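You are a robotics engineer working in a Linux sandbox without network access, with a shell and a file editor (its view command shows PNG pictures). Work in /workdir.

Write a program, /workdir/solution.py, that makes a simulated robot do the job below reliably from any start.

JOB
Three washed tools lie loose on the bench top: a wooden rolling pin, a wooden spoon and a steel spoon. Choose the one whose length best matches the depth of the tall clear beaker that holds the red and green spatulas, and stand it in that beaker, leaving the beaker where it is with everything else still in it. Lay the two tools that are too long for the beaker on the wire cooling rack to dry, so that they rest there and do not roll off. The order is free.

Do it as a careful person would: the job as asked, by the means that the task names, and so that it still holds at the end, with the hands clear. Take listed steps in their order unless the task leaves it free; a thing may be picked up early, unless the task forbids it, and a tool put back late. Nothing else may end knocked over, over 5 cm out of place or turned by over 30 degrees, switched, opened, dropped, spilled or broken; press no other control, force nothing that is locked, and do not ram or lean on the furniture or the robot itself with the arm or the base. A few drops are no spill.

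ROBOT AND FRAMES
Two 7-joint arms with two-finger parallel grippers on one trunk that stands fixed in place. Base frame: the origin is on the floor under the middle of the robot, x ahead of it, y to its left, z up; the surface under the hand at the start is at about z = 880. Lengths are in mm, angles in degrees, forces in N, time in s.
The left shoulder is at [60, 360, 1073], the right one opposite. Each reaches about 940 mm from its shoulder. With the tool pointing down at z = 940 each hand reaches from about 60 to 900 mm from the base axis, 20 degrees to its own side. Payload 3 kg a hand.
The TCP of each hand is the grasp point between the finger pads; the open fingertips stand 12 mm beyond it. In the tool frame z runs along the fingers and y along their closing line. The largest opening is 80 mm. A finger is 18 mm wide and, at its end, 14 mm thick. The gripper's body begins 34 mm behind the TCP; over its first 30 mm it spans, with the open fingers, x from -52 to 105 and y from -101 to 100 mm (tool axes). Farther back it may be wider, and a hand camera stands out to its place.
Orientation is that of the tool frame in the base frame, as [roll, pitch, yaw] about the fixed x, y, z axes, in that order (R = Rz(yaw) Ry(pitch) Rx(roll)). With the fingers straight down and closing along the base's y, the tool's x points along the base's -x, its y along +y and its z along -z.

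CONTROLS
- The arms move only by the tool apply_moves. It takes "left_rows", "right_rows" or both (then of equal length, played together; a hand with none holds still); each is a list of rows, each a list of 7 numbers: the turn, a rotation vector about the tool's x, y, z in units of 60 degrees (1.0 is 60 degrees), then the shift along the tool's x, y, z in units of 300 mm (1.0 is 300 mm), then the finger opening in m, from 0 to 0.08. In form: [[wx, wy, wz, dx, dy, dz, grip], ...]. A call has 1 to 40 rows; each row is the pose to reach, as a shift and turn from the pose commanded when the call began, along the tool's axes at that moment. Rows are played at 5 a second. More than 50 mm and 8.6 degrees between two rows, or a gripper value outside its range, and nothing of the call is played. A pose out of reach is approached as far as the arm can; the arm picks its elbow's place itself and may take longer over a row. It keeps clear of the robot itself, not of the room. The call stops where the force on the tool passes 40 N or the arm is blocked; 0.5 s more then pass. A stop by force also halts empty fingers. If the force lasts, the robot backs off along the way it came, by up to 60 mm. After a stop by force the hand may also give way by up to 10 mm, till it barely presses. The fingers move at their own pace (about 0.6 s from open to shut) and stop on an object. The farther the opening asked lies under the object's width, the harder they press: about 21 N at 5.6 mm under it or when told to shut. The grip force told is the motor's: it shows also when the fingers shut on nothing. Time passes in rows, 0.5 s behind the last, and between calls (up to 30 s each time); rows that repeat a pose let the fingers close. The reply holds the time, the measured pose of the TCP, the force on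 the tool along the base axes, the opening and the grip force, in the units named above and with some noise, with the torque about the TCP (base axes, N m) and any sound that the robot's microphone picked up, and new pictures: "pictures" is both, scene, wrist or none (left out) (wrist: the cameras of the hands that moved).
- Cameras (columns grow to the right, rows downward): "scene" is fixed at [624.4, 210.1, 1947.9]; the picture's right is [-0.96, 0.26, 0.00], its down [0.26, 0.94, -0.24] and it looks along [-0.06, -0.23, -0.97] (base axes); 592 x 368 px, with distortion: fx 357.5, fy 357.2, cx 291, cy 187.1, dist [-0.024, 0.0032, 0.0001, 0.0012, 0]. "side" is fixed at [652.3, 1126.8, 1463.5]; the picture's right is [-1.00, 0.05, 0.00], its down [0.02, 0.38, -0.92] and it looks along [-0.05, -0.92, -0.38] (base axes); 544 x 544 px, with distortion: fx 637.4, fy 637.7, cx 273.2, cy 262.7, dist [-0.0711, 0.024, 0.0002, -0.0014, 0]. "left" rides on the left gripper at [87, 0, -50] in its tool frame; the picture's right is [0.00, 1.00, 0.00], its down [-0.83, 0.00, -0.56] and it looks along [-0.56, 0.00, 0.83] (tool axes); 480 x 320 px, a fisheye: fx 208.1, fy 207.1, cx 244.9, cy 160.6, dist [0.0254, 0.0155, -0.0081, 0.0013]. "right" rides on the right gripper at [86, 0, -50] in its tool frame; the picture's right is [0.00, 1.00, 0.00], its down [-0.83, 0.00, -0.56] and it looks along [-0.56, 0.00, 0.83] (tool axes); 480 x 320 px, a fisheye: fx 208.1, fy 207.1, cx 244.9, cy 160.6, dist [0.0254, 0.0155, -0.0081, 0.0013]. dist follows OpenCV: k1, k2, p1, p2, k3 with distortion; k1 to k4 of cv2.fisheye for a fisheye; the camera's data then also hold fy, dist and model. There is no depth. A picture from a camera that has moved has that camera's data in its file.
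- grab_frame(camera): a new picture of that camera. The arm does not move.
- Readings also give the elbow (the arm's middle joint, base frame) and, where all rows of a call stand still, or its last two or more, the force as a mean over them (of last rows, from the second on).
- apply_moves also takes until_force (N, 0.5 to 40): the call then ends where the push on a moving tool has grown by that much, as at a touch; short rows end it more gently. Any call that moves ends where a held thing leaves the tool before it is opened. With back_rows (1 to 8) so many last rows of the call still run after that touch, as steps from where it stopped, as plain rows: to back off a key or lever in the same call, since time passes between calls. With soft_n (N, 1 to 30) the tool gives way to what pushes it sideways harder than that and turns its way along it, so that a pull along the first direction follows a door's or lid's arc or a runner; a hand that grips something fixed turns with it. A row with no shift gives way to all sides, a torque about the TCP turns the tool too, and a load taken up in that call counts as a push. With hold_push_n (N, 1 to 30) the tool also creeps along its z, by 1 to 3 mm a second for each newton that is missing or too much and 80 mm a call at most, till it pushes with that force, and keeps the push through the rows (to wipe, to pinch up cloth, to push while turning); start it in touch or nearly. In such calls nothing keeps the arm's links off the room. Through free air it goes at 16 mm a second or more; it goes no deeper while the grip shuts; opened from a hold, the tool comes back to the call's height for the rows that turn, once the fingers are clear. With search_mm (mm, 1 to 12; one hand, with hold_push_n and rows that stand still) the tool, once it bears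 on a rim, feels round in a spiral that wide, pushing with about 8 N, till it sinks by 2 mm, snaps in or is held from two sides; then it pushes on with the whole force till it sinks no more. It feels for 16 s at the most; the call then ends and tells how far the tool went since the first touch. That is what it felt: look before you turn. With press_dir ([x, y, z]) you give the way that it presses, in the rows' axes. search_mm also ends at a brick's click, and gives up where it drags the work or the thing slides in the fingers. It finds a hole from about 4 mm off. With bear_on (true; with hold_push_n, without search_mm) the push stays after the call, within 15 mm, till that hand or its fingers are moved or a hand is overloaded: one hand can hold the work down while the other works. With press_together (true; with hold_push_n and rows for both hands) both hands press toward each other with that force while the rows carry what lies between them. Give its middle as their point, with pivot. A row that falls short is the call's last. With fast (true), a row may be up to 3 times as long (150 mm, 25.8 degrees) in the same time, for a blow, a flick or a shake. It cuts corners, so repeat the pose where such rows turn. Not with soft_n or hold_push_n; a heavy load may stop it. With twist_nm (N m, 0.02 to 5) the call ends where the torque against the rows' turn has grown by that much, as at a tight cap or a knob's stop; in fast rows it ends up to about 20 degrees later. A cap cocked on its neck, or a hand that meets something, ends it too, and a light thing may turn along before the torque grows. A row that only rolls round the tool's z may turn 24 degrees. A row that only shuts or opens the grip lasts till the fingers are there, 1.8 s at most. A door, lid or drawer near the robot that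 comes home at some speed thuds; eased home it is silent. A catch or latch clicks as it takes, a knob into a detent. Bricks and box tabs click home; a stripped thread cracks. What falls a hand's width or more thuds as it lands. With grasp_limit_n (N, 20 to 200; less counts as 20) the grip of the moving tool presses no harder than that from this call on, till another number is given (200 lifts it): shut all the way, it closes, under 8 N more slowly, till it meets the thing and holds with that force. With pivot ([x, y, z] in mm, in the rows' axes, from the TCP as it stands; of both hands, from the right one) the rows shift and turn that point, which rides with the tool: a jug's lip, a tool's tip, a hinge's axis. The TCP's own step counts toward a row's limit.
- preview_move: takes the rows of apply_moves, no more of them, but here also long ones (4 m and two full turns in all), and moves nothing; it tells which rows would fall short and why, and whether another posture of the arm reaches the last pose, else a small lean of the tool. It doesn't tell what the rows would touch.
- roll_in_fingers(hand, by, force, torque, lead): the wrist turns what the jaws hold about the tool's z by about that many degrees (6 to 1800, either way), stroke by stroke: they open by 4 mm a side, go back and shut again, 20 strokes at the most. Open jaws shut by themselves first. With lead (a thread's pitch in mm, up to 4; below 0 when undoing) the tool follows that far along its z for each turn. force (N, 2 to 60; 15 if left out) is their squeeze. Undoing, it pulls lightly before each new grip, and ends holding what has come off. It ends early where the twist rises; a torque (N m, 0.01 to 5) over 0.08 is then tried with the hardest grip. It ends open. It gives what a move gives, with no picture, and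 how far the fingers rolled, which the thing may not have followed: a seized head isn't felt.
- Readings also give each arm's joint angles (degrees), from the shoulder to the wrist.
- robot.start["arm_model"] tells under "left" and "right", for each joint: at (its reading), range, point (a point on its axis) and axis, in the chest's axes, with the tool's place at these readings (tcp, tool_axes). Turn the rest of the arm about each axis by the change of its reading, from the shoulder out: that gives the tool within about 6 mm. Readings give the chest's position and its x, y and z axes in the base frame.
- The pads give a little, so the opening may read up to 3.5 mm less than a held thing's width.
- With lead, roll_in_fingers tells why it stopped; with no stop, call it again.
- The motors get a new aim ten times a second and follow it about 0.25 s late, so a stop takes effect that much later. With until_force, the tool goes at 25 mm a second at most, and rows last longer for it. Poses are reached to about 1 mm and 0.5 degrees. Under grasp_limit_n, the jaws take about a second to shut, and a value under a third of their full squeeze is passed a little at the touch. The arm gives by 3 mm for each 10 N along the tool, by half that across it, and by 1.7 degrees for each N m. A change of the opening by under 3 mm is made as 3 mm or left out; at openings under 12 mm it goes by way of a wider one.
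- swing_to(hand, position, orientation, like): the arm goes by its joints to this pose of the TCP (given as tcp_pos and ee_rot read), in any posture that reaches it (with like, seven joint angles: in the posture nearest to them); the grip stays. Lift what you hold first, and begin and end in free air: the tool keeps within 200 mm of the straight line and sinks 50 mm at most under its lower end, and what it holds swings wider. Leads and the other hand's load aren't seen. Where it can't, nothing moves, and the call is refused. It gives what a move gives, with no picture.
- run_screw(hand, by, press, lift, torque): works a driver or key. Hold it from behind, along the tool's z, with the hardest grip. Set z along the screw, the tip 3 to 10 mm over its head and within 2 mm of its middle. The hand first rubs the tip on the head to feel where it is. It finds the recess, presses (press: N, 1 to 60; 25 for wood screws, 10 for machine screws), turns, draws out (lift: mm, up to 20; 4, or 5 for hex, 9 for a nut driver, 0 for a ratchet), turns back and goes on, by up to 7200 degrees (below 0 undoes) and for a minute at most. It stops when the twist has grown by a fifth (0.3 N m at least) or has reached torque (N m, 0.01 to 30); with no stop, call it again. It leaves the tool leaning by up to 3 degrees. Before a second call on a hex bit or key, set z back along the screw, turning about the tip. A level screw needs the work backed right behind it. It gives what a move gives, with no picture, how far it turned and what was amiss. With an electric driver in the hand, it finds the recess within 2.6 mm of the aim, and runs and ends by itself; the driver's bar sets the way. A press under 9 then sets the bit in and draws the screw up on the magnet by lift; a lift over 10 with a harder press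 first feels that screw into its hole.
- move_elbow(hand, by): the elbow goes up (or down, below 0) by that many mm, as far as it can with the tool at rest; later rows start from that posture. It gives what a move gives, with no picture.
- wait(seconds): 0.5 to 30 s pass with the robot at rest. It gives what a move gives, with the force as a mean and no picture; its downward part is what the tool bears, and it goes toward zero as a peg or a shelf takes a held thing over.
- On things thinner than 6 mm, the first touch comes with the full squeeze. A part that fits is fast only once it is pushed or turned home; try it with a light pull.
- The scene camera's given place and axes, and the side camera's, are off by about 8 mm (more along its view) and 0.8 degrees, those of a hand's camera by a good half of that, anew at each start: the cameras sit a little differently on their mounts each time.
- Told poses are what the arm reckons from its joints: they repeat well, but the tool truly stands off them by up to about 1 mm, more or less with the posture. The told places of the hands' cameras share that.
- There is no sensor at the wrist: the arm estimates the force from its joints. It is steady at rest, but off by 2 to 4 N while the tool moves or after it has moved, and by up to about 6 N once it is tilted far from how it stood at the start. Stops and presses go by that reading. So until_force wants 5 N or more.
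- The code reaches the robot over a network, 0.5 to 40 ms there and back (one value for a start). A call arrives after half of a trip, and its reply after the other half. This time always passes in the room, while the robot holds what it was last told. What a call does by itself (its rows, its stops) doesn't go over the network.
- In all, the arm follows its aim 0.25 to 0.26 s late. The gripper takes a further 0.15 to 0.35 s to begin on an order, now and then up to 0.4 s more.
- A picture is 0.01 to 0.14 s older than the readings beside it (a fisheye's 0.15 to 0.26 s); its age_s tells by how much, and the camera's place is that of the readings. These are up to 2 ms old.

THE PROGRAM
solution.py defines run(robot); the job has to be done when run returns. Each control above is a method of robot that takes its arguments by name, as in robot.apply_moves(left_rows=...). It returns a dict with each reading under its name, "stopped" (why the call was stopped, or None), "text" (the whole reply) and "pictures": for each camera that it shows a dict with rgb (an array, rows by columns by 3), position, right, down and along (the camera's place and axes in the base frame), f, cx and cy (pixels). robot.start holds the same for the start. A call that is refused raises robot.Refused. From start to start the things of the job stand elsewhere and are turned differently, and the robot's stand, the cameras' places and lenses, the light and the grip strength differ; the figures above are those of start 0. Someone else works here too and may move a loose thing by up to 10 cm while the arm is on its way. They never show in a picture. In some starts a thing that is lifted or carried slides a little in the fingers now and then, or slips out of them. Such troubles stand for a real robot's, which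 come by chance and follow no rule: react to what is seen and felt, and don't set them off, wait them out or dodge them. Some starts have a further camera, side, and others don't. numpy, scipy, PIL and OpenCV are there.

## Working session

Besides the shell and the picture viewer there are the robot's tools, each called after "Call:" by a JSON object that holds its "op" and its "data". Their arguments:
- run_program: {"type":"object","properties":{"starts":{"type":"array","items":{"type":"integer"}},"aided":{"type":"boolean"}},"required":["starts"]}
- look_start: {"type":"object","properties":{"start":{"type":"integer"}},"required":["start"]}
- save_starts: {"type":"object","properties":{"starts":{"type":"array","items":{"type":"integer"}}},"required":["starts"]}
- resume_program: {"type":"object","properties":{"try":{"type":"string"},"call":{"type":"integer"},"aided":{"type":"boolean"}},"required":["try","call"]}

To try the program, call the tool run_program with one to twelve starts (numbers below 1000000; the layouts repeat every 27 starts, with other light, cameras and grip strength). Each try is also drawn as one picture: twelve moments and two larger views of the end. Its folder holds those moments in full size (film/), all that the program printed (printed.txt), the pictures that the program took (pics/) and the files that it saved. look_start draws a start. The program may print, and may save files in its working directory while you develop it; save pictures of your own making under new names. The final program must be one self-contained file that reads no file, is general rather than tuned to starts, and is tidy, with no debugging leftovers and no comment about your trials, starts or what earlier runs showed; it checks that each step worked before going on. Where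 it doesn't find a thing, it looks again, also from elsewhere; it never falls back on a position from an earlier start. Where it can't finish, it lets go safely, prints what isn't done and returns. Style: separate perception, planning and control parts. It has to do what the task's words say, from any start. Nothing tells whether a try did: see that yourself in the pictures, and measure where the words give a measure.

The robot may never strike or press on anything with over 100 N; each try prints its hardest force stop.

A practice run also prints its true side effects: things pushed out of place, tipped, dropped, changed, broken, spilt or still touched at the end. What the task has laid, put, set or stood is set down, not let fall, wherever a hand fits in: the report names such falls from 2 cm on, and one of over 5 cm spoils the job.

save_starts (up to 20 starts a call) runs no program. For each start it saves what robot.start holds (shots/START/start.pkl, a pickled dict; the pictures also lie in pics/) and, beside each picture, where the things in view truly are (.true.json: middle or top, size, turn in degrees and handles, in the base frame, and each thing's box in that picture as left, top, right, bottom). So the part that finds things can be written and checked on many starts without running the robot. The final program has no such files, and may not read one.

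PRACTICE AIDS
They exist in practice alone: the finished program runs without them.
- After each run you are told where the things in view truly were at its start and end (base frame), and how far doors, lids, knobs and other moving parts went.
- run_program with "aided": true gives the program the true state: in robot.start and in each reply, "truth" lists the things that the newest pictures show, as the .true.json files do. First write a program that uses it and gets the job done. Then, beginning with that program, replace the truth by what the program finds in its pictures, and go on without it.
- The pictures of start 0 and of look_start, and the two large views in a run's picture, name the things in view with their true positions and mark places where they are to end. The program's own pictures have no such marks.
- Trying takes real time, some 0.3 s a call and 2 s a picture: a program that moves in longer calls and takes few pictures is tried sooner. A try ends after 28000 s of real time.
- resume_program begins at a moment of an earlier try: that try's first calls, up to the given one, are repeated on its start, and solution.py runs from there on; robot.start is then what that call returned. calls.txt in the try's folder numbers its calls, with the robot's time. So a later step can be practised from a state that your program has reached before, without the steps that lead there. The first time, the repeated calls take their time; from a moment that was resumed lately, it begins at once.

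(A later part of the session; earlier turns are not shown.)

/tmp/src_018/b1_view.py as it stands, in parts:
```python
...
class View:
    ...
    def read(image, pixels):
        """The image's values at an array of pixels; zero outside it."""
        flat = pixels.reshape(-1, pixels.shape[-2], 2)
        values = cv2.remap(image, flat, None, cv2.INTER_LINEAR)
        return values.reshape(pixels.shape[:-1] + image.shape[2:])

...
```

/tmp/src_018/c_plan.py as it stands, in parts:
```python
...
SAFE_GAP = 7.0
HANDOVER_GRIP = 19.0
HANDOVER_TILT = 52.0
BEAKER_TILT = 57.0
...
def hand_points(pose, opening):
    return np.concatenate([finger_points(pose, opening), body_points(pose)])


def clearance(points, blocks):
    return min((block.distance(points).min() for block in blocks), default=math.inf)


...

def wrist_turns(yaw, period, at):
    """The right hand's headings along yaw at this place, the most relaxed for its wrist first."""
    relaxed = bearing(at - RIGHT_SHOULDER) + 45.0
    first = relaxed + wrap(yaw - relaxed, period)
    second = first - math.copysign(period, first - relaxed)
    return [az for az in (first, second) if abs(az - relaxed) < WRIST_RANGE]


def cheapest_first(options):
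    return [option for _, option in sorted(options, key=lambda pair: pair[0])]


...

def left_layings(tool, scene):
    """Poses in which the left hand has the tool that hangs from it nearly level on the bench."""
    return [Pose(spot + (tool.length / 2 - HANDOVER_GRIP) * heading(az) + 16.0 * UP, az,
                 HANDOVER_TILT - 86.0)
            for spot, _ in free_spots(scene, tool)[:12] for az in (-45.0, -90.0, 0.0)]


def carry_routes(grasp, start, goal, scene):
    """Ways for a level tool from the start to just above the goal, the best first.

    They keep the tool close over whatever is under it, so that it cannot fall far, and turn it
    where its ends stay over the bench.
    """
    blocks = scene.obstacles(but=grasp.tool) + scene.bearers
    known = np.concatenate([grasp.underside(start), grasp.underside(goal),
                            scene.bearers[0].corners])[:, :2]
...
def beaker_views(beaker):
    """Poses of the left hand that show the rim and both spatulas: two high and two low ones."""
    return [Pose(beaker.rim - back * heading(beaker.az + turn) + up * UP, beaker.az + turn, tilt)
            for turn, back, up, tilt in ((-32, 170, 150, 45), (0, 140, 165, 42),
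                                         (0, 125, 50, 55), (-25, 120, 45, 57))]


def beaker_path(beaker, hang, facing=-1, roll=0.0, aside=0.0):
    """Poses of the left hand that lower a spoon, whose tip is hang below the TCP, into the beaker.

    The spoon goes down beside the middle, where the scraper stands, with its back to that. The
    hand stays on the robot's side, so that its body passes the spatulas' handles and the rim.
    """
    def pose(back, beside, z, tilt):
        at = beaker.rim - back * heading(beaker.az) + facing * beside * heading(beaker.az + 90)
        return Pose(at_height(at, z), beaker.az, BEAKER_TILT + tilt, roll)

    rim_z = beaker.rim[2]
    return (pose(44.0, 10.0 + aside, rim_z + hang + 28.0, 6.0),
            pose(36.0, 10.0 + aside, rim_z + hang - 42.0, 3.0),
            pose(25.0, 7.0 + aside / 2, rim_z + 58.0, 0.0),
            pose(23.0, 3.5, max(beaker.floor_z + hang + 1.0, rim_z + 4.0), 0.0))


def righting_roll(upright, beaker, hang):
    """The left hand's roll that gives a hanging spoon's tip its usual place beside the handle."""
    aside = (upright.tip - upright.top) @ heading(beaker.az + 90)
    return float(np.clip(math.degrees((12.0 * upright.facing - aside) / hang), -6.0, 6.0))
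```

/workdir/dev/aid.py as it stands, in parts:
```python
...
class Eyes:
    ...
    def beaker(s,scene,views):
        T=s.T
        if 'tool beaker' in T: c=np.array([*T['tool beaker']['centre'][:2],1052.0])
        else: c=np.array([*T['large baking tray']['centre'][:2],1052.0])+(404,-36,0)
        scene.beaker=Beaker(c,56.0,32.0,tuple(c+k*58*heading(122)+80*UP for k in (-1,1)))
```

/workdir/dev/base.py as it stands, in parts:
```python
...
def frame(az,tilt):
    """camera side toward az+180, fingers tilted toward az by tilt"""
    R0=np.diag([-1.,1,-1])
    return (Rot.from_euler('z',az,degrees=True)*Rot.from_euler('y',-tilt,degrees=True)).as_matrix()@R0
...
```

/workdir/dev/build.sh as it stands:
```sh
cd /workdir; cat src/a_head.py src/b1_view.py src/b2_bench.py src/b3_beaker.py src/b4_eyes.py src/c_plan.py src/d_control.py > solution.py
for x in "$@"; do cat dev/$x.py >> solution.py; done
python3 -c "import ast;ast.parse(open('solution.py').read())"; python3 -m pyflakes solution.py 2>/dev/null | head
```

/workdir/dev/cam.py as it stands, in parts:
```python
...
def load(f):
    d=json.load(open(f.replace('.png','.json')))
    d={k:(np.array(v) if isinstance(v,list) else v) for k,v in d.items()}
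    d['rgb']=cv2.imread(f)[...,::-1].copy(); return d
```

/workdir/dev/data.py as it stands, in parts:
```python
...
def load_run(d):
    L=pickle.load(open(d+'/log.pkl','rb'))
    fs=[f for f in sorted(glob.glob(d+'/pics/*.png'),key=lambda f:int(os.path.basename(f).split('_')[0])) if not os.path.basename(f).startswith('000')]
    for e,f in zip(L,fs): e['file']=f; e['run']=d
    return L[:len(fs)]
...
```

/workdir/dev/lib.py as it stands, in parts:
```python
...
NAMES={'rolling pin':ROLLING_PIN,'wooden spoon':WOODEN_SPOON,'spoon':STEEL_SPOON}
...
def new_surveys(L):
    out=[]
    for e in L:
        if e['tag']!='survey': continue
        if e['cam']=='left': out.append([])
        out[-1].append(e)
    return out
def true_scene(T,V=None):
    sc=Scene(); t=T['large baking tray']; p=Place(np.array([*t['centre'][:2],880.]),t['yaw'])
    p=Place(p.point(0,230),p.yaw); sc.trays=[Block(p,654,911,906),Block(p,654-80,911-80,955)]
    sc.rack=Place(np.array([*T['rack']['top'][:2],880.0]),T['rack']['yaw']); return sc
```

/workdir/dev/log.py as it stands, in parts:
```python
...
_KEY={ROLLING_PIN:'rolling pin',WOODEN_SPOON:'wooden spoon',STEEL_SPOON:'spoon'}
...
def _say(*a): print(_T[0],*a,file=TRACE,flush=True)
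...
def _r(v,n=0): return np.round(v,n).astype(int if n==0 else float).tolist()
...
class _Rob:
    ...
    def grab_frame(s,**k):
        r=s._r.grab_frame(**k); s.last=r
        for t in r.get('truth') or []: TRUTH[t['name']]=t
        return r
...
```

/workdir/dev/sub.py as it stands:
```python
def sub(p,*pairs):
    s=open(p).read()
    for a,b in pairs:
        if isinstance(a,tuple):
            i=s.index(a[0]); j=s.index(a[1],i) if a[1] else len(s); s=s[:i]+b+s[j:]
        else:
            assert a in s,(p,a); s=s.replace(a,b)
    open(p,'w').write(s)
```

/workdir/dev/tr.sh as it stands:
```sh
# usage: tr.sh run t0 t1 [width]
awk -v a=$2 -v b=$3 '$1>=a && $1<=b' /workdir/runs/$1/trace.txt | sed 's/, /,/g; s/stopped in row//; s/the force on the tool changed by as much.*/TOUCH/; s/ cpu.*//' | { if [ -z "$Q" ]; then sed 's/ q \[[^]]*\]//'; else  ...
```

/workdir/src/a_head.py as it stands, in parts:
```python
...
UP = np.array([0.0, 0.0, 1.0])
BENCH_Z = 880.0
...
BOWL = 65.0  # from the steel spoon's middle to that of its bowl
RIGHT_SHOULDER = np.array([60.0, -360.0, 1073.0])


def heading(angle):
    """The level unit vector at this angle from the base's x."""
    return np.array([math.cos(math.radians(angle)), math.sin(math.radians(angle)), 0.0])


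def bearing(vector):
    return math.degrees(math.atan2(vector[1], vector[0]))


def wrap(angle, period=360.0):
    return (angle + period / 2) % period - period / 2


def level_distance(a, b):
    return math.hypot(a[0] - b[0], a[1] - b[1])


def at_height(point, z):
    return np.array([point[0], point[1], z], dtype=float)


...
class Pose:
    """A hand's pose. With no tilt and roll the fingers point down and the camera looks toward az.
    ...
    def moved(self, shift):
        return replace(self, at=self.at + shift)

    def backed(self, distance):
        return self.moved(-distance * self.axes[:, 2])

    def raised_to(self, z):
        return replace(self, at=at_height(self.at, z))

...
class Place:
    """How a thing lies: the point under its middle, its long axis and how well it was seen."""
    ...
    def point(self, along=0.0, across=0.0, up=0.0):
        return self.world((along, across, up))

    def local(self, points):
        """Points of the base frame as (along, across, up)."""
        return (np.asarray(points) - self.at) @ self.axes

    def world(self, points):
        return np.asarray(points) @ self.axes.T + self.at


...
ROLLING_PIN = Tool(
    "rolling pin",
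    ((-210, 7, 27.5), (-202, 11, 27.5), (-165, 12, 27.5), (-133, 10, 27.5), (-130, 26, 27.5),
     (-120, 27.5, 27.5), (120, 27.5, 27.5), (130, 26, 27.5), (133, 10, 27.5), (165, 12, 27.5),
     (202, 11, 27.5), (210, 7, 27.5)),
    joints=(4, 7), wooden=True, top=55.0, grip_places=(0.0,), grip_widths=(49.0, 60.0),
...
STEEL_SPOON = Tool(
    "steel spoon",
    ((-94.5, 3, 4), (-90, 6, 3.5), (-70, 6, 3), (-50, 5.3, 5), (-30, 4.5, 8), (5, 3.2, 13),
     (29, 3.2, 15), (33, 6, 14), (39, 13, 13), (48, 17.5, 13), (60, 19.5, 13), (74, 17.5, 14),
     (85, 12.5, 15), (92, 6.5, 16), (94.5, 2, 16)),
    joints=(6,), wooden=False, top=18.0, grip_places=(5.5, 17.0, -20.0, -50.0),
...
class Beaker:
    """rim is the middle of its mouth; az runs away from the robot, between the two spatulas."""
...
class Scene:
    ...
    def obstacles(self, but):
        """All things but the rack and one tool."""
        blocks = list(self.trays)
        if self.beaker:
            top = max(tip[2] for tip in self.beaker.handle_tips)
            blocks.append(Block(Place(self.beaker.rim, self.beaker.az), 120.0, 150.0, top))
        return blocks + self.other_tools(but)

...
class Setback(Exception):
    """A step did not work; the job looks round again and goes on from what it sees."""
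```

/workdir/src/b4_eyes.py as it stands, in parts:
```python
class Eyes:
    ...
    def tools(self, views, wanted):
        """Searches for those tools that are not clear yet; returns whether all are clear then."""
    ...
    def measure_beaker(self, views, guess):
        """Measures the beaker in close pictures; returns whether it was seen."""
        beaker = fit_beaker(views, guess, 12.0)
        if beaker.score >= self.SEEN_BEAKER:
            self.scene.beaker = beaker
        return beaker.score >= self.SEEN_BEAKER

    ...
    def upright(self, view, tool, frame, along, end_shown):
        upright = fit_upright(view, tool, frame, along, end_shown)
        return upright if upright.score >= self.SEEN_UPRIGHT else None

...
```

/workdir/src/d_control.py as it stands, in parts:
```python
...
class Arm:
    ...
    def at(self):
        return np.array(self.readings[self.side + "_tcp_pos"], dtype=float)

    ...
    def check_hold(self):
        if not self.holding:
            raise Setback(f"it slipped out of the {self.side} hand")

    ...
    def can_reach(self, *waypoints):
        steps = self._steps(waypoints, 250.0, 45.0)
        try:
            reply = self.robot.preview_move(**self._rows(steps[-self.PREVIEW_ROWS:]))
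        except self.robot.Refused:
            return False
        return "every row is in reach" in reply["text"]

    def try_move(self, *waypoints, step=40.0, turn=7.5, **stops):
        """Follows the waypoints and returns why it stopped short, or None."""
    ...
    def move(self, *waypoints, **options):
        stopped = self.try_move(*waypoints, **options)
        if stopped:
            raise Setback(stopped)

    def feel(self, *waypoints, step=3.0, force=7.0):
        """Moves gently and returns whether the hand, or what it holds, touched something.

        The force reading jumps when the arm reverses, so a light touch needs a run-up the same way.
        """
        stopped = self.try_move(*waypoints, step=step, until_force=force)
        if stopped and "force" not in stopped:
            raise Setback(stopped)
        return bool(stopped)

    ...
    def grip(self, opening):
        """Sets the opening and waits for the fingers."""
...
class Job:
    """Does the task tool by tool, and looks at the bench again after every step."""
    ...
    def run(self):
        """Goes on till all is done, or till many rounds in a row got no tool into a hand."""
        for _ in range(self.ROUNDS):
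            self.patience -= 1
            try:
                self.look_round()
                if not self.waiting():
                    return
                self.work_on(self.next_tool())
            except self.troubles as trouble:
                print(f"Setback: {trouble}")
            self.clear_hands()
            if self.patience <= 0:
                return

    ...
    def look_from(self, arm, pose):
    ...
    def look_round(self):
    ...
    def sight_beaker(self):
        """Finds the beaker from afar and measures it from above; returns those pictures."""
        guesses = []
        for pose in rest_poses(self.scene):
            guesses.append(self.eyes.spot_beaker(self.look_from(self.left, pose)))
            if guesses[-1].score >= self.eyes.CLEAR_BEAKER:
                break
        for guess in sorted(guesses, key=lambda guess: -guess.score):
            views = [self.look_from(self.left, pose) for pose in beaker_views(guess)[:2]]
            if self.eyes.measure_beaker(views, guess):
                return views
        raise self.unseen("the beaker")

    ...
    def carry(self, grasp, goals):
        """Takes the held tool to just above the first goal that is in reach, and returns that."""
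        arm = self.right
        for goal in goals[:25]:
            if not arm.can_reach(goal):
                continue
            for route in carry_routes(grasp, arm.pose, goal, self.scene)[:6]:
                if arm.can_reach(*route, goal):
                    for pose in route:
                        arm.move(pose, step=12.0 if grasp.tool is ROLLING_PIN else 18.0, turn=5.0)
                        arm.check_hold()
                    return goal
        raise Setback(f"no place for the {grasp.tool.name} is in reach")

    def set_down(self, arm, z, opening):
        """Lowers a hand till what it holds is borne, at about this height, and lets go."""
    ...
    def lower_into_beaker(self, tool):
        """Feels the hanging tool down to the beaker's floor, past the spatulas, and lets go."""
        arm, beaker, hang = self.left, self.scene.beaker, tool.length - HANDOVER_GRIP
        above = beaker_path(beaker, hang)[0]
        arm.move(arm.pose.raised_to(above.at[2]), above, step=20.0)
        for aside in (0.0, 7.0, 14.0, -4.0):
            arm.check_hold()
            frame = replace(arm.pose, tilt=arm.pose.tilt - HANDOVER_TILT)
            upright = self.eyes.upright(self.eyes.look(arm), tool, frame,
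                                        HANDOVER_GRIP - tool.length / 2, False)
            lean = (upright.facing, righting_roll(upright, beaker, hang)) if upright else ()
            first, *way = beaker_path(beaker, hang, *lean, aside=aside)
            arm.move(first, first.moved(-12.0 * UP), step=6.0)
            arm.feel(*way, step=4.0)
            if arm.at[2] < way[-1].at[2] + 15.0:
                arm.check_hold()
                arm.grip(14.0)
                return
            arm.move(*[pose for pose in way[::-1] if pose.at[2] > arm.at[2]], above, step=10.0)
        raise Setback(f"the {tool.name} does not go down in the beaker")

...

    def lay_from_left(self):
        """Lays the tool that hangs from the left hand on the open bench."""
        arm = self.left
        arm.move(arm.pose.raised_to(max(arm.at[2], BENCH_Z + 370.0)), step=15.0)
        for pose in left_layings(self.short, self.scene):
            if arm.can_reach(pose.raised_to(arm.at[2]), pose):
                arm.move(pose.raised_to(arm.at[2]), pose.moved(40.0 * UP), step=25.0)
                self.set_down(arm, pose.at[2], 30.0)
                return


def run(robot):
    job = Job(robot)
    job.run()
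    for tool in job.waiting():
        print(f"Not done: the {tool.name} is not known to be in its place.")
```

```bash
cd /workdir; grep -E "left the tool" runs/01[2-9]*/trace.txt runs/020*/trace.txt | sed 's/ q \[[^]]*\]//; s/, /,/g; s/stopped in row.*//; s/runs.//; s/.trace.txt//' | cut -c1-150; echo; for d in runs/01[4-9]* runs/020*; do grep -m1 "M lower_into_beaker" $d/trace.txt | sed 's/, /,/g' | awk -v d=$d '{print d,$5,$6,$7,$10,$12}'; done | grep -E "\[9[0-9][0-9],"; grep " X lay_from" runs/020_start63/trace.txt | head -40 | cut -c1-80 | paste - - - 
```

```text
014_start5:105.5 M stand_in_beaker l [829,168,1218] 36 42 0 e [-94,-93,-15] F [0,-4,-1] w 0.0 
015_start11:110.1 M hand_over r [568,-190,970] 86 0 0 e [0,0,-4] F [-1,1,1] w 0.0 
015_start12:227.3 M carry r [440,-233,903] 90 0 8 e [0,0,2] F [1,1,2] w 0.0 
015_start12:283.6 M carry r [561,-181,903] -24 0 14 e [-37,-16,0] F [2,0,1] w 0.0 
015_start2:217.5 M hand_over r [481,-328,970] 131 0 0 e [0,0,-14] F [1,0,-1] w 0.0 
015_start9:81.1 M stand_in_beaker l [825,123,1217] 34 42 0 e [-169,-198,-36] F [0,-2,0] w 0.0 
015_start9:465.4 M carry r [406,-149,903] 80 0 8 e [0,0,2] F [0,0,0] w 0.0 
015_start9:555.4 M carry r [641,-190,903] 87 0 -7 e [-158,27,1] F [0,0,2] w 0.0 
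017_start12:225.9 M hand_over r [398,-272,970] -20 0 0 e [0,0,-21] F [2,0,0] w 0.0 
017_start12:333.8 M hand_over r [489,52,970] 80 -20 0 e [0,0,-10] F [1,0,-2] w 0.0 
017_start21:273.6 M hand_over r [547,-31,970] 86 0 0 e [-1,0,-1] F [1,-1,-1] w 0.0 
017_start21:583.3 M hand_over r [664,-88,970] -61 8 0 e [0,-1,-1] F [0,-2,-2] w 0.0 
018_start23:94.2 M hand_over r [542,-27,970] 97 0 0 e [1,0,-24] F [-1,1,1] w 0.0 
018_start23:139.6 M hand_over r [542,-20,970] 96 0 0 e [0,0,-15] F [-2,2,-1] w 0.0 
018_start23:960.9 M carry r [780,-109,960] -27 0 6 e [1,2,5] F [-1,0,1] w 0.0 
019_start45:95.8 M hand_over r [520,-120,1060] 90 0 0 e [-9,29,-22] F [0,1,2] w 0.0 
019_start45:271.0 M carry r [565,-233,930] 92 0 -4 e [0,-1,0] F [1,-2,0] w 0.0 
019_start51:44.2 M hand_over r [576,-143,970] 88 0 0 e [0,0,0] F [-1,-1,-1] w 0.0 
019_start51:80.6 M hand_over r [520,-169,1060] 90 0 0 e [2,2,-2] F [-1,-1,0] w 0.0 
019_start51:214.9 M carry r [440,-149,903] 121 0 8 e [-27,4,1] F [-1,-1,2] w 0.0 
019_start51:275.8 M carry r [708,-155,930] 90 0 -14 e [0,0,0] F [2,0,0] w 0.0 
020_start59:252.3 M carry r [620,-247,903] 91 0 8 e [0,0,2] F [1,1,1] w 0.0 
020_start59:290.8 M carry r [617,-248,903] 91 0 -8 e [0,0,1] F [0,3,1] w 0.0 
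020_start59:326.1 M carry r [696,-248,903] 95 0 -1 e [1,0,1] F [-1,1,3] w 0.0 
020_start62:213.1 M carry r [850,-172,938] 90 0 -14 e [-230,-116,11] F [-4,0,16] w 0.0 

runs/014_start8 [908,223,1251] 31 63 [0,-1,1] [-134,-55,116,56,6,39,48]
runs/019_start50 [913,269,1250] 37 63 [0,-1,-1] [1,44,23,49,-74,59,73]
runs/019_start52 [909,269,1251] 33 63 [0,-1,0] [-1,41,24,55,-74,54,72]
runs/020_start59 [908,218,1251] 31 63 [0,-1,-1] [18,41,-6,52,-52,48,68]
runs/020_start62 [908,217,1252] 35 63 [0,-2,0] [11,46,12,44,-67,60,72]
runs/020_start63 [908,167,1251] 35 63 [-18,-8,-1] [20,53,7,29,-57,68,66]
89.3 X lay_from_left l [573, -435, 896] -45 -34 0	89.3 X lay_from_left l [520, -457, 896] -90 -34 0	89.3 X lay_from_left l [596, -382, 896] 0 -34 0
89.3 X lay_from_left l [613, -315, 896] -45 -34 0	89.3 X lay_from_left l [560, -337, 896] -90 -34 0	89.3 X lay_from_left l [636, -262, 896] 0 -34 0
89.3 X lay_from_left l [613, -355, 896] -45 -34 0	89.3 X lay_from_left l [560, -377, 896] -90 -34 0	89.3 X lay_from_left l [636, -302, 896] 0 -34 0
89.3 X lay_from_left l [613, -395, 896] -45 -34 0	89.3 X lay_from_left l [560, -417, 896] -90 -34 0	89.3 X lay_from_left l [636, -342, 896] 0 -34 0
89.3 X lay_from_left l [613, -435, 896] -45 -34 0	89.3 X lay_from_left l [560, -457, 896] -90 -34 0	89.3 X lay_from_left l [636, -382, 896] 0 -34 0
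89.3 X lay_from_left l [573, -395, 896] -45 -34 0	89.3 X lay_from_left l [520, -417, 896] -90 -34 0	89.3 X lay_from_left l [596, -342, 896] 0 -34 0
89.3 X lay_from_left l [613, -275, 896] -45 -34 0	89.3 X lay_from_left l [560, -297, 896] -90 -34 0	89.3 X lay_from_left l [636, -222, 896] 0 -34 0
89.3 X lay_from_left l [573, -355, 896] -45 -34 0	89.3 X lay_from_left l [520, -377, 896] -90 -34 0	89.3 X lay_from_left l [596, -302, 896] 0 -34 0
89.3 X lay_from_left l [613, -235, 896] -45 -34 0	89.3 X lay_from_left l [560, -257, 896] -90 -34 0	89.3 X lay_from_left l [636, -182, 896] 0 -34 0
89.3 X lay_from_left l [573, -315, 896] -45 -34 0	89.3 X lay_from_left l [520, -337, 896] -90 -34 0	89.3 X lay_from_left l [596, -262, 896] 0 -34 0
89.3 X lay_from_left l [613, -195, 896] -45 -34 0	89.3 X lay_from_left l [560, -217, 896] -90 -34 0	89.3 X lay_from_left l [636, -142, 896] 0 -34 0
89.3 X lay_from_left l [613, -155, 896] -45 -34 0	89.3 X lay_from_left l [560, -177, 896] -90 -34 0	89.3 X lay_from_left l [636, -102, 896] 0 -34 0
```

```bash
cd /workdir; sh dev/tr.sh 020_start59 225 370 150 | grep -E "carry|set_down| G |E tools" | cut -c1-170; python3 - <<'E'
import pickle
st=pickle.load(open('/workdir/shots/9/start.pkl','rb'))
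for j in st['arm_model']['left']['joints'] if 'joints' in st['arm_model']['left'] else [st['arm_model']['left']]: print(j)
E
```

```text
249.4 G r 0.0 w 10.3
250.7 M carry r [608,-248,903] 91 0 8 e [0,0,0] F [0,1,-1] w 10.3 
252.3 M carry r [620,-247,903] 91 0 8 e [0,0,2] F [1,1,1] w 0.0  2 (right hand): the held thing left the tool; the commanded pose is now the measured 
266.3 E tools True rol [884,-212,898] yaw 99 p 0 s 0.71 err [3.7,4.1,0.2] | woo [616,-233,880] yaw 271 p 0 s 0.89 err [-0.4,-1.9,0.3]
289.3 G r 0.0 w 10.3
290.8 M carry r [617,-248,903] 91 0 -8 e [0,0,1] F [0,3,1] w 0.0  2 (right hand): the held thing left the tool; the commanded pose is now the measured
304.5 E tools True rol [885,-213,898] yaw 99 p 0 s 0.71 err [2.8,3.1,0.2] | woo [620,-234,880] yaw 271 p 0 s 0.89 err [-0.3,-2.1,0.4]
323.4 G r 0.0 w 9.9
324.6 M carry r [624,-249,903] 92 0 8 e [1,-1,-1] F [1,1,-1] w 9.9 
326.1 M carry r [696,-248,903] 95 0 -1 e [1,0,1] F [-1,1,3] w 0.0  5 (right hand): the held thing left the tool; the commanded pose is now the measure
338.1 E tools True rol [884,-210,898] yaw 99 p 0 s 0.71 err [5.3,3.9,0.0] | woo [693,-231,880] yaw 274 p 0 s 0.93 err [-1.2,-2.2,0.6]
357.0 G r 0.0 w 9.9
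358.1 M carry r [698,-247,903] 94 0 8 e [0,0,-1] F [0,1,-1] w 9.9 
359.3 M carry r [698,-247,930] 94 0 8 e [1,0,0] F [1,0,-2] w 9.9 
361.2 M carry r [796,-248,930] 98 0 -14 e [0,0,0] F [-1,2,0] w 9.9 
362.5 M set_down r [796,-248,921] 98 0 -14 e [0,1,-1] F [1,1,0] w 9.9 
364.1 M set_down r [796,-248,902] 98 0 -14 e [0,0,17] F [1,2,0] w 9.9  5 (right hand): TOUCH
365.0 M set_down r [796,-248,920] 99 0 -14 e [0,0,0] F [1,2,-1] w 9.9 
366.7 G r 25.0 w 24.9
{'at': [20.3, 12.2, 5.11, 91.27, -1.12, 76.58, 25.53], 'range': [[-164.0, 164.0], [-99.0, 99.0], [-164.0, 164.0], [6.0, 174.0], [-164.0, 164.0], [-33.0, 179.0], [-209.0, 119.0]], 'point': [[60.0, 360.0, 0.0], [60.0, 360.0, 0.0], [122.6, 336.8, 308.9], [195.4, 302.1, 291.5], [550.4, 134.2, 282.6], [550.4, 134.2, 282.6], [629.8, 96.2, 175.6]], 'axis': [[0.0, 0.0, -1.0], [0.3469, 0.9379, 0.0], [-0.1982, 0.0733, -0.9774], [0.4271, 0.904, -0.0188], [-0.8776, 0.4195, 0.2321], [0.4313, 0.9022, 0.0001], [0.0, -0.0002, 1.0]], 'slides': [False, False, False, False, False, False, False], 'tcp': [629.8, 96.3, 75.6], 'tool_axes': [[-1.0, 0.0004, 0.0], [0.0004, 1.0, 0.0002], [0.0, 0.0002, -1.0]]}
```

```bash
cd /workdir; python3 - <<'E'
import sys; sys.path.insert(0,'dev')
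from sub import sub
sub('src/a_head.py',("RIGHT_SHOULDER = np.array([60.0, -360.0, 1073.0])\n","LEFT_SHOULDER = np.array([60.0, 360.0, 1073.0])\nRIGHT_SHOULDER = np.array([60.0, -360.0, 1073.0])\n"))
sub('src/c_plan.py',
 ("def wrist_turns(",'''def in_left_reach(pose):
    """Whether the left arm reaches a pose with its elbow still somewhat bent."""
    x, y, z = (pose.backed(207.0).at - LEFT_SHOULDER) @ pose.axes
    return math.hypot(math.hypot(x, y) - 88.0, z) < 703.0


def wrist_turns('''),
 (("def left_layings","def carry_routes"),'''def left_layings(tool, scene):
    """Poses of the left hand that lay the tool that hangs from it on the open bench.

    On the way down its tip meets the bench first, and it turns level between the fingers.
    """
    blocks = scene.obstacles(but=tool) + scene.bearers
    poses = [Pose(spot + (tool.length / 2 - HANDOVER_GRIP) * heading(az) + 16.0 * UP, az, -8.0)
             for spot, _ in free_spots(scene, tool) for az in (0.0, -45.0, 45.0)]
    return [pose for pose in poses if in_left_reach(pose.moved(200.0 * UP))
            and in_left_reach(pose) and clearance(hand_points(pose, 30.0), blocks) > SAFE_GAP]


'''),
 (("    hand stays on the robot's side","    rim_z = beaker.rim[2]"),'''    hand stays on the robot's side, so that its body passes the spatulas' handles and the rim.
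    Where the arm is short, the hand turns about the spoon's tip to come more into line with it.
    """
    def pose(back, beside, z, tilt):
        lead = hang * math.sin(math.radians(BEAKER_TILT + tilt - HANDOVER_TILT))
        tip = Place(at_height(beaker.rim, z), beaker.az).point(lead - back, facing * beside)
        turns = beaker.az + np.linspace(0.0, 0.5, 11) * (bearing(tip - LEFT_SHOULDER) - beaker.az)
        poses = [Pose(tip - lead * heading(az), az, BEAKER_TILT + tilt, roll) for az in turns]
        return next(filter(in_left_reach, poses), poses[-1])

'''),
 ("def righting_roll(upright, beaker, hang):","def righting_roll(upright, az, hang):"),
 ("(upright.tip - upright.top) @ heading(beaker.az + 90)","(upright.tip - upright.top) @ heading(az + 90)"))
sub('src/d_control.py',
 ("righting_roll(upright, beaker, hang)","righting_roll(upright, frame.az, hang)"),
 ("""            try:
                self.look_round()
""","""            try:
                if self.left.holding or self.right.holding:
                    raise Setback("a hand is not free yet")
                self.look_round()
"""),
 ("""            views = [self.look_from(self.left, pose) for pose in beaker_views(guess)[:2]]
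            if self.eyes.measure_beaker(views, guess):
""","""            views = [self.look_from(self.left, pose)
                     for pose in filter(in_left_reach, beaker_views(guess)[:2])]
            if views and self.eyes.measure_beaker(views, guess):
"""),
 ("def feel(self, *waypoints, step=3.0, force=7.0):","def feel(self, *waypoints, step=3.0, force=7.0, turn=7.5):"),
 ("self.try_move(*waypoints, step=step, until_force=force)","self.try_move(*waypoints, step=step, turn=turn, until_force=force)"),
 ("""                    for pose in route:
                        arm.move(pose, step=12.0 if grasp.tool is ROLLING_PIN else 18.0, turn=5.0)
                        arm.check_hold()
                    return goal
        raise Setback(f"no place for the {grasp.tool.name} is in reach")
""","""                    self.follow(grasp, route)
                    return goal
        raise Setback(f"no place for the {grasp.tool.name} is in reach")

    def follow(self, grasp, route):
        \"\"\"Carries the tool along a route; if it sinks in the fingers or drags, it is set down.\"\"\"
        arm, width = self.right, self.right.width
        for pose in route:
            rising = pose.at[2] > arm.at[2] + 1.0 and level_distance(pose.at, arm.at) < 3.0
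            dragging = arm.feel(pose, step=12.0, turn=5.0, force=25.0 if rising else 12.0)
            arm.check_hold()
            if dragging or arm.width < width - 1.5:
                arm.feel(arm.pose.moved(-40.0 * UP), step=2.0)
                arm.grip(grasp.release_opening)
                raise Setback(f"the {grasp.tool.name} no longer sat well in the fingers")
"""))
open('dev/peek.py','w').write('''

_fl=Job.follow
def _peek(s,g):
    r=s.eyes.robot.grab_frame(camera='right'); a=s.right
    for t in r.get('truth') or []:
        if t['name']==_KEY[g.tool]: _say('PEEK',t['name'],_r(Place(a.at,a.pose.az).local(np.array(t['centre'])),1),'yaw %.0f'%wrap(t['yaw']-a.pose.az,180),'tilt',t.get('tilt'),'gf',r['right_gripper_force'],'w',a.width)
def _follow(s,g,route):
    fe=s.right.feel
    def feel(*w,**k):
        r=fe(*w,**k); _peek(s,g); return r
    s.right.feel=feel
    try: _fl(s,g,route)
    finally: del s.right.feel
Job.follow=_follow
''')
E
sh dev/build.sh log peek; awk 'length>100' src/*.py; cat > /tmp/t.py <<'E'
exec(open('/workdir/dev/lib.py').read())
for rim,az in (((940,203),35),((940,203),40),((940,253),35),((890,203),35),((890,353),35),((890,453),35)):
    b=Beaker(np.array([*rim,1053.]),54,az,(),1)
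    print(rim,az,[(p.at.round().astype(int).tolist(),round(p.az)) for p in beaker_path(b,170)],[in_left_reach(p) for p in beaker_views(b)])
for d in sorted(_g.glob('/workdir/runs/020*')):
    L=load_run(d); s=[s for s in new_surveys(L) if len(s)>2][0]; T=s[-1]['T']; sc=true_scene(T)
    for k,t in NAMES.items(): sc.tools[t]=Place(np.array([*T[k]['centre'][:2],880.]),T[k]['yaw'])
    P=left_layings(STEEL_SPOON,sc); print(d[-7:],len(P),[(p.at.round().astype(int).tolist(),p.az) for p in P[:1]], round(clearance(np.array([P[0].at*(1,1,0)-a*heading(P[0].az) for a in range(-20,180,10)]),sc.obstacles(STEEL_SPOON)+sc.bearers)))
E
python3 /tmp/t.py
```

```text
(940, 203) 35 [([907, 174, 1251], 26), ([915, 176, 1181], 30), ([923, 183, 1111], 33), ([923, 187, 1057], 35)] [True, True, True, True]
(940, 203) 40 [([908, 174, 1251], 25), ([916, 176, 1181], 30), ([924, 183, 1111], 32), ([924, 187, 1057], 35)] [True, False, True, True]
(940, 253) 35 [([909, 221, 1251], 33), ([916, 224, 1181], 35), ([924, 233, 1111], 35), ([923, 237, 1057], 35)] [True, True, True, True]
(890, 203) 35 [([860, 170, 1251], 35), ([866, 174, 1181], 35), ([874, 183, 1111], 35), ([873, 187, 1057], 35)] [True, True, True, True]
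(890, 353) 35 [([860, 320, 1251], 35), ([866, 324, 1181], 35), ([874, 333, 1111], 35), ([873, 337, 1057], 35)] [True, True, True, True]
(890, 453) 35 [([860, 420, 1251], 35), ([866, 424, 1181], 35), ([874, 433, 1111], 35), ([873, 437, 1057], 35)] [True, True, True, True]
start54 45 [([493, -243, 896], 45.0)] 15
start55 50 [([573, -93, 896], 45.0)] 72
start56 27 [([413, 47, 896], 45.0)] 51
start57 27 [([556, 44, 896], 0.0)] -2
start58 119 [([556, -36, 896], 0.0)] 55
start59 68 [([436, -176, 896], 0.0)] 132
start60 71 [([533, -123, 896], 45.0)] 107
start61 63 [([653, -3, 896], 45.0)] 56
start62 41 [([653, -83, 896], 45.0)] 42
start63 44 [([613, -133, 896], 45.0)] 82
start64 22 [([413, -3, 896], 45.0)] 51
start65 36 [([413, -60, 896], -45.0)] 37
```

```bash
cd /workdir; python3 - <<'E'
import sys; sys.path.insert(0,'dev')
from sub import sub
sub('src/c_plan.py',
 ("def wrist_turns(",'''def within_left_reach(pose, pivot):
    """The pose, turned about the upright through a pivot just as far as the left arm needs."""
    poses = [replace(pose, at=Place(pivot, turn).world(pose.at - pivot), az=pose.az + turn)
             for turn in np.linspace(0.0, bearing(pivot - LEFT_SHOULDER) - pose.az, 21)]
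    return next(filter(in_left_reach, poses), poses[-1])


def wrist_turns('''),
 (("    blocks = scene.obstacles(but=tool) + scene.bearers\n    poses = [Pose(spot","def carry_routes"),'''    blocks, poses = scene.obstacles(but=tool) + scene.bearers, []
    for (spot, _), az in itertools.product(free_spots(scene, tool), (0.0, -45.0, 45.0)):
        place = Place(spot, az + 180.0)
        pose = Pose(place.point(HANDOVER_GRIP - tool.length / 2, up=16.0), az, -8.0)
        points = np.concatenate([hand_points(pose, 30.0), place.world(tool.underside)])
        if clearance(points, blocks) > 20.0 and in_left_reach(pose.moved(200.0 * UP)):
            poses.append(pose)
    return poses


'''),
 (("    return [Pose(beaker.rim - back * heading","def beaker_path"),'''    def pose(turn, back, up, tilt):
        at = beaker.rim - back * heading(beaker.az + turn) + up * UP
        return within_left_reach(Pose(at, beaker.az + turn, tilt), beaker.rim)

    return [pose(-32, 170, 150, 45), pose(0, 140, 165, 42), pose(0, 125, 50, 55),
            pose(-25, 120, 45, 57)]


'''),
 (("    Where the arm is short","    rim_z = beaker.rim[2]"),'''    """
    def pose(back, beside, z, tilt):
        at = Place(at_height(beaker.rim, z), beaker.az).point(-back, facing * beside)
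        lead = hang * math.sin(math.radians(BEAKER_TILT + tilt - HANDOVER_TILT))
        return within_left_reach(Pose(at, beaker.az, BEAKER_TILT + tilt, roll),
                                 at + lead * heading(beaker.az))

'''))
sub('src/d_control.py',
 ("""            views = [self.look_from(self.left, pose)
                     for pose in filter(in_left_reach, beaker_views(guess)[:2])]
            if views and self.eyes.measure_beaker(views, guess):
""","""            views = [self.look_from(self.left, pose) for pose in beaker_views(guess)[:2]]
            if self.eyes.measure_beaker(views, guess):
"""),
 (("    def lay_from_left(self):","def run(robot)"),'''    def lay_from_left(self):
        """Lays the tool that hangs from the left hand on the open bench."""
        arm = self.left
        arm.move(arm.pose.raised_to(max(arm.at[2], BENCH_Z + 370.0)), step=15.0)
        for pose in left_layings(self.short, self.scene):
            way = (replace(pose, tilt=HANDOVER_TILT).raised_to(BENCH_Z + 370.0),
                   pose.moved(200.0 * UP), pose.moved(115.0 * UP))
            if arm.can_reach(*way, pose):
                arm.move(*way, step=25.0)
                self.set_down(arm, pose.at[2], 30.0)
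                return


'''))
open('dev/fail.py','w').write('''

_FL=[1]
_lb=Job.lower_into_beaker
def _lower(s,t):
    if _FL: _FL.pop(); s.left.move(beaker_path(s.scene.beaker,170)[0]); raise Setback('test: no lowering')
    _lb(s,t)
Job.lower_into_beaker=_lower
''')
E
sh dev/build.sh log peek; awk 'length>100' src/*.py; python3 /tmp/t.py
```

```text
(940, 203) 35 [([907, 174, 1251], 26), ([915, 176, 1181], 30), ([923, 183, 1111], 33), ([923, 187, 1057], 35)] [True, True, True, True]
(940, 203) 40 [([908, 174, 1251], 25), ([916, 176, 1181], 30), ([924, 183, 1111], 32), ([924, 187, 1057], 35)] [True, True, True, True]
(940, 253) 35 [([909, 221, 1251], 33), ([916, 224, 1181], 35), ([924, 233, 1111], 35), ([923, 237, 1057], 35)] [True, True, True, True]
(890, 203) 35 [([860, 170, 1251], 35), ([866, 174, 1181], 35), ([874, 183, 1111], 35), ([873, 187, 1057], 35)] [True, True, True, True]
(890, 353) 35 [([860, 320, 1251], 35), ([866, 324, 1181], 35), ([874, 333, 1111], 35), ([873, 337, 1057], 35)] [True, True, True, True]
(890, 453) 35 [([860, 420, 1251], 35), ([866, 424, 1181], 35), ([874, 433, 1111], 35), ([873, 437, 1057], 35)] [True, True, True, True]
start54 2 [([453, -243, 896], 45.0)] 29
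start55 21 [([556, -146, 896], 0.0)] 84
start56 2 [([516, -6, 896], 0.0)] 44Traceback (most recent call last):
  File "/tmp/t.py", line 8, in <module>
    P=left_layings(STEEL_SPOON,sc); print(d[-7:],len(P),[(p.at.round().astype(int).tolist(),p.az) for p in P[:1]], round(clearance(np.array([P[0].at*(1,1,0)-a*heading(P[0].az) for a in range(-20,180,10)]),sc.obstacles(STEEL_SPOON)+sc.bearers)))
                                                                                                                                             ~^^^
IndexError: list index out of range
```

```bash
cd /workdir; python3 - <<'E'
import sys; sys.path.insert(0,'dev')
from sub import sub
sub('src/c_plan.py',
 (("    blocks, poses = scene.obstacles(but=tool) + scene.bearers, []","def carry_routes"),'''    blocks, options = scene.obstacles(but=tool) + scene.bearers, []
    for (spot, _), az in itertools.product(free_spots(scene, tool), (0.0, -40.0, 40.0, -80.0)):
        place = Place(spot, az + 180.0)
        pose = Pose(place.point(HANDOVER_GRIP - tool.length / 2, up=16.0), az, -8.0)
        room = clearance(place.world(tool.underside), blocks)
        if (clearance(hand_points(pose, 30.0), blocks) > SAFE_GAP
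                and in_left_reach(pose.moved(200.0 * UP))):
            options.append((-room, pose))
    return cheapest_first(options)


'''))
E
sh dev/build.sh log peek fail; awk 'length>100' src/*.py; python3 /tmp/t.py | tail -12
```

```text
start54 53 [([453, -171, 896], -80.0)] 55
start55 58 [([516, -106, 896], 0.0)] 117
start56 27 [([476, -6, 896], 0.0)] 82
start57 27 [([578, 92, 896], 40.0)] 26
start58 147 [([533, -151, 896], -80.0)] 123
start59 84 [([418, -128, 896], 40.0)] 168
start60 87 [([493, -211, 896], -80.0)] 106
start61 70 [([596, -56, 896], 0.0)] 98
start62 47 [([373, -211, 896], -80.0)] 49
start63 45 [([618, -98, 896], 40.0)] 77
start64 20 [([476, -56, 896], 0.0)] 77
start65 37 [([476, -6, 896], 0.0)] 94
```

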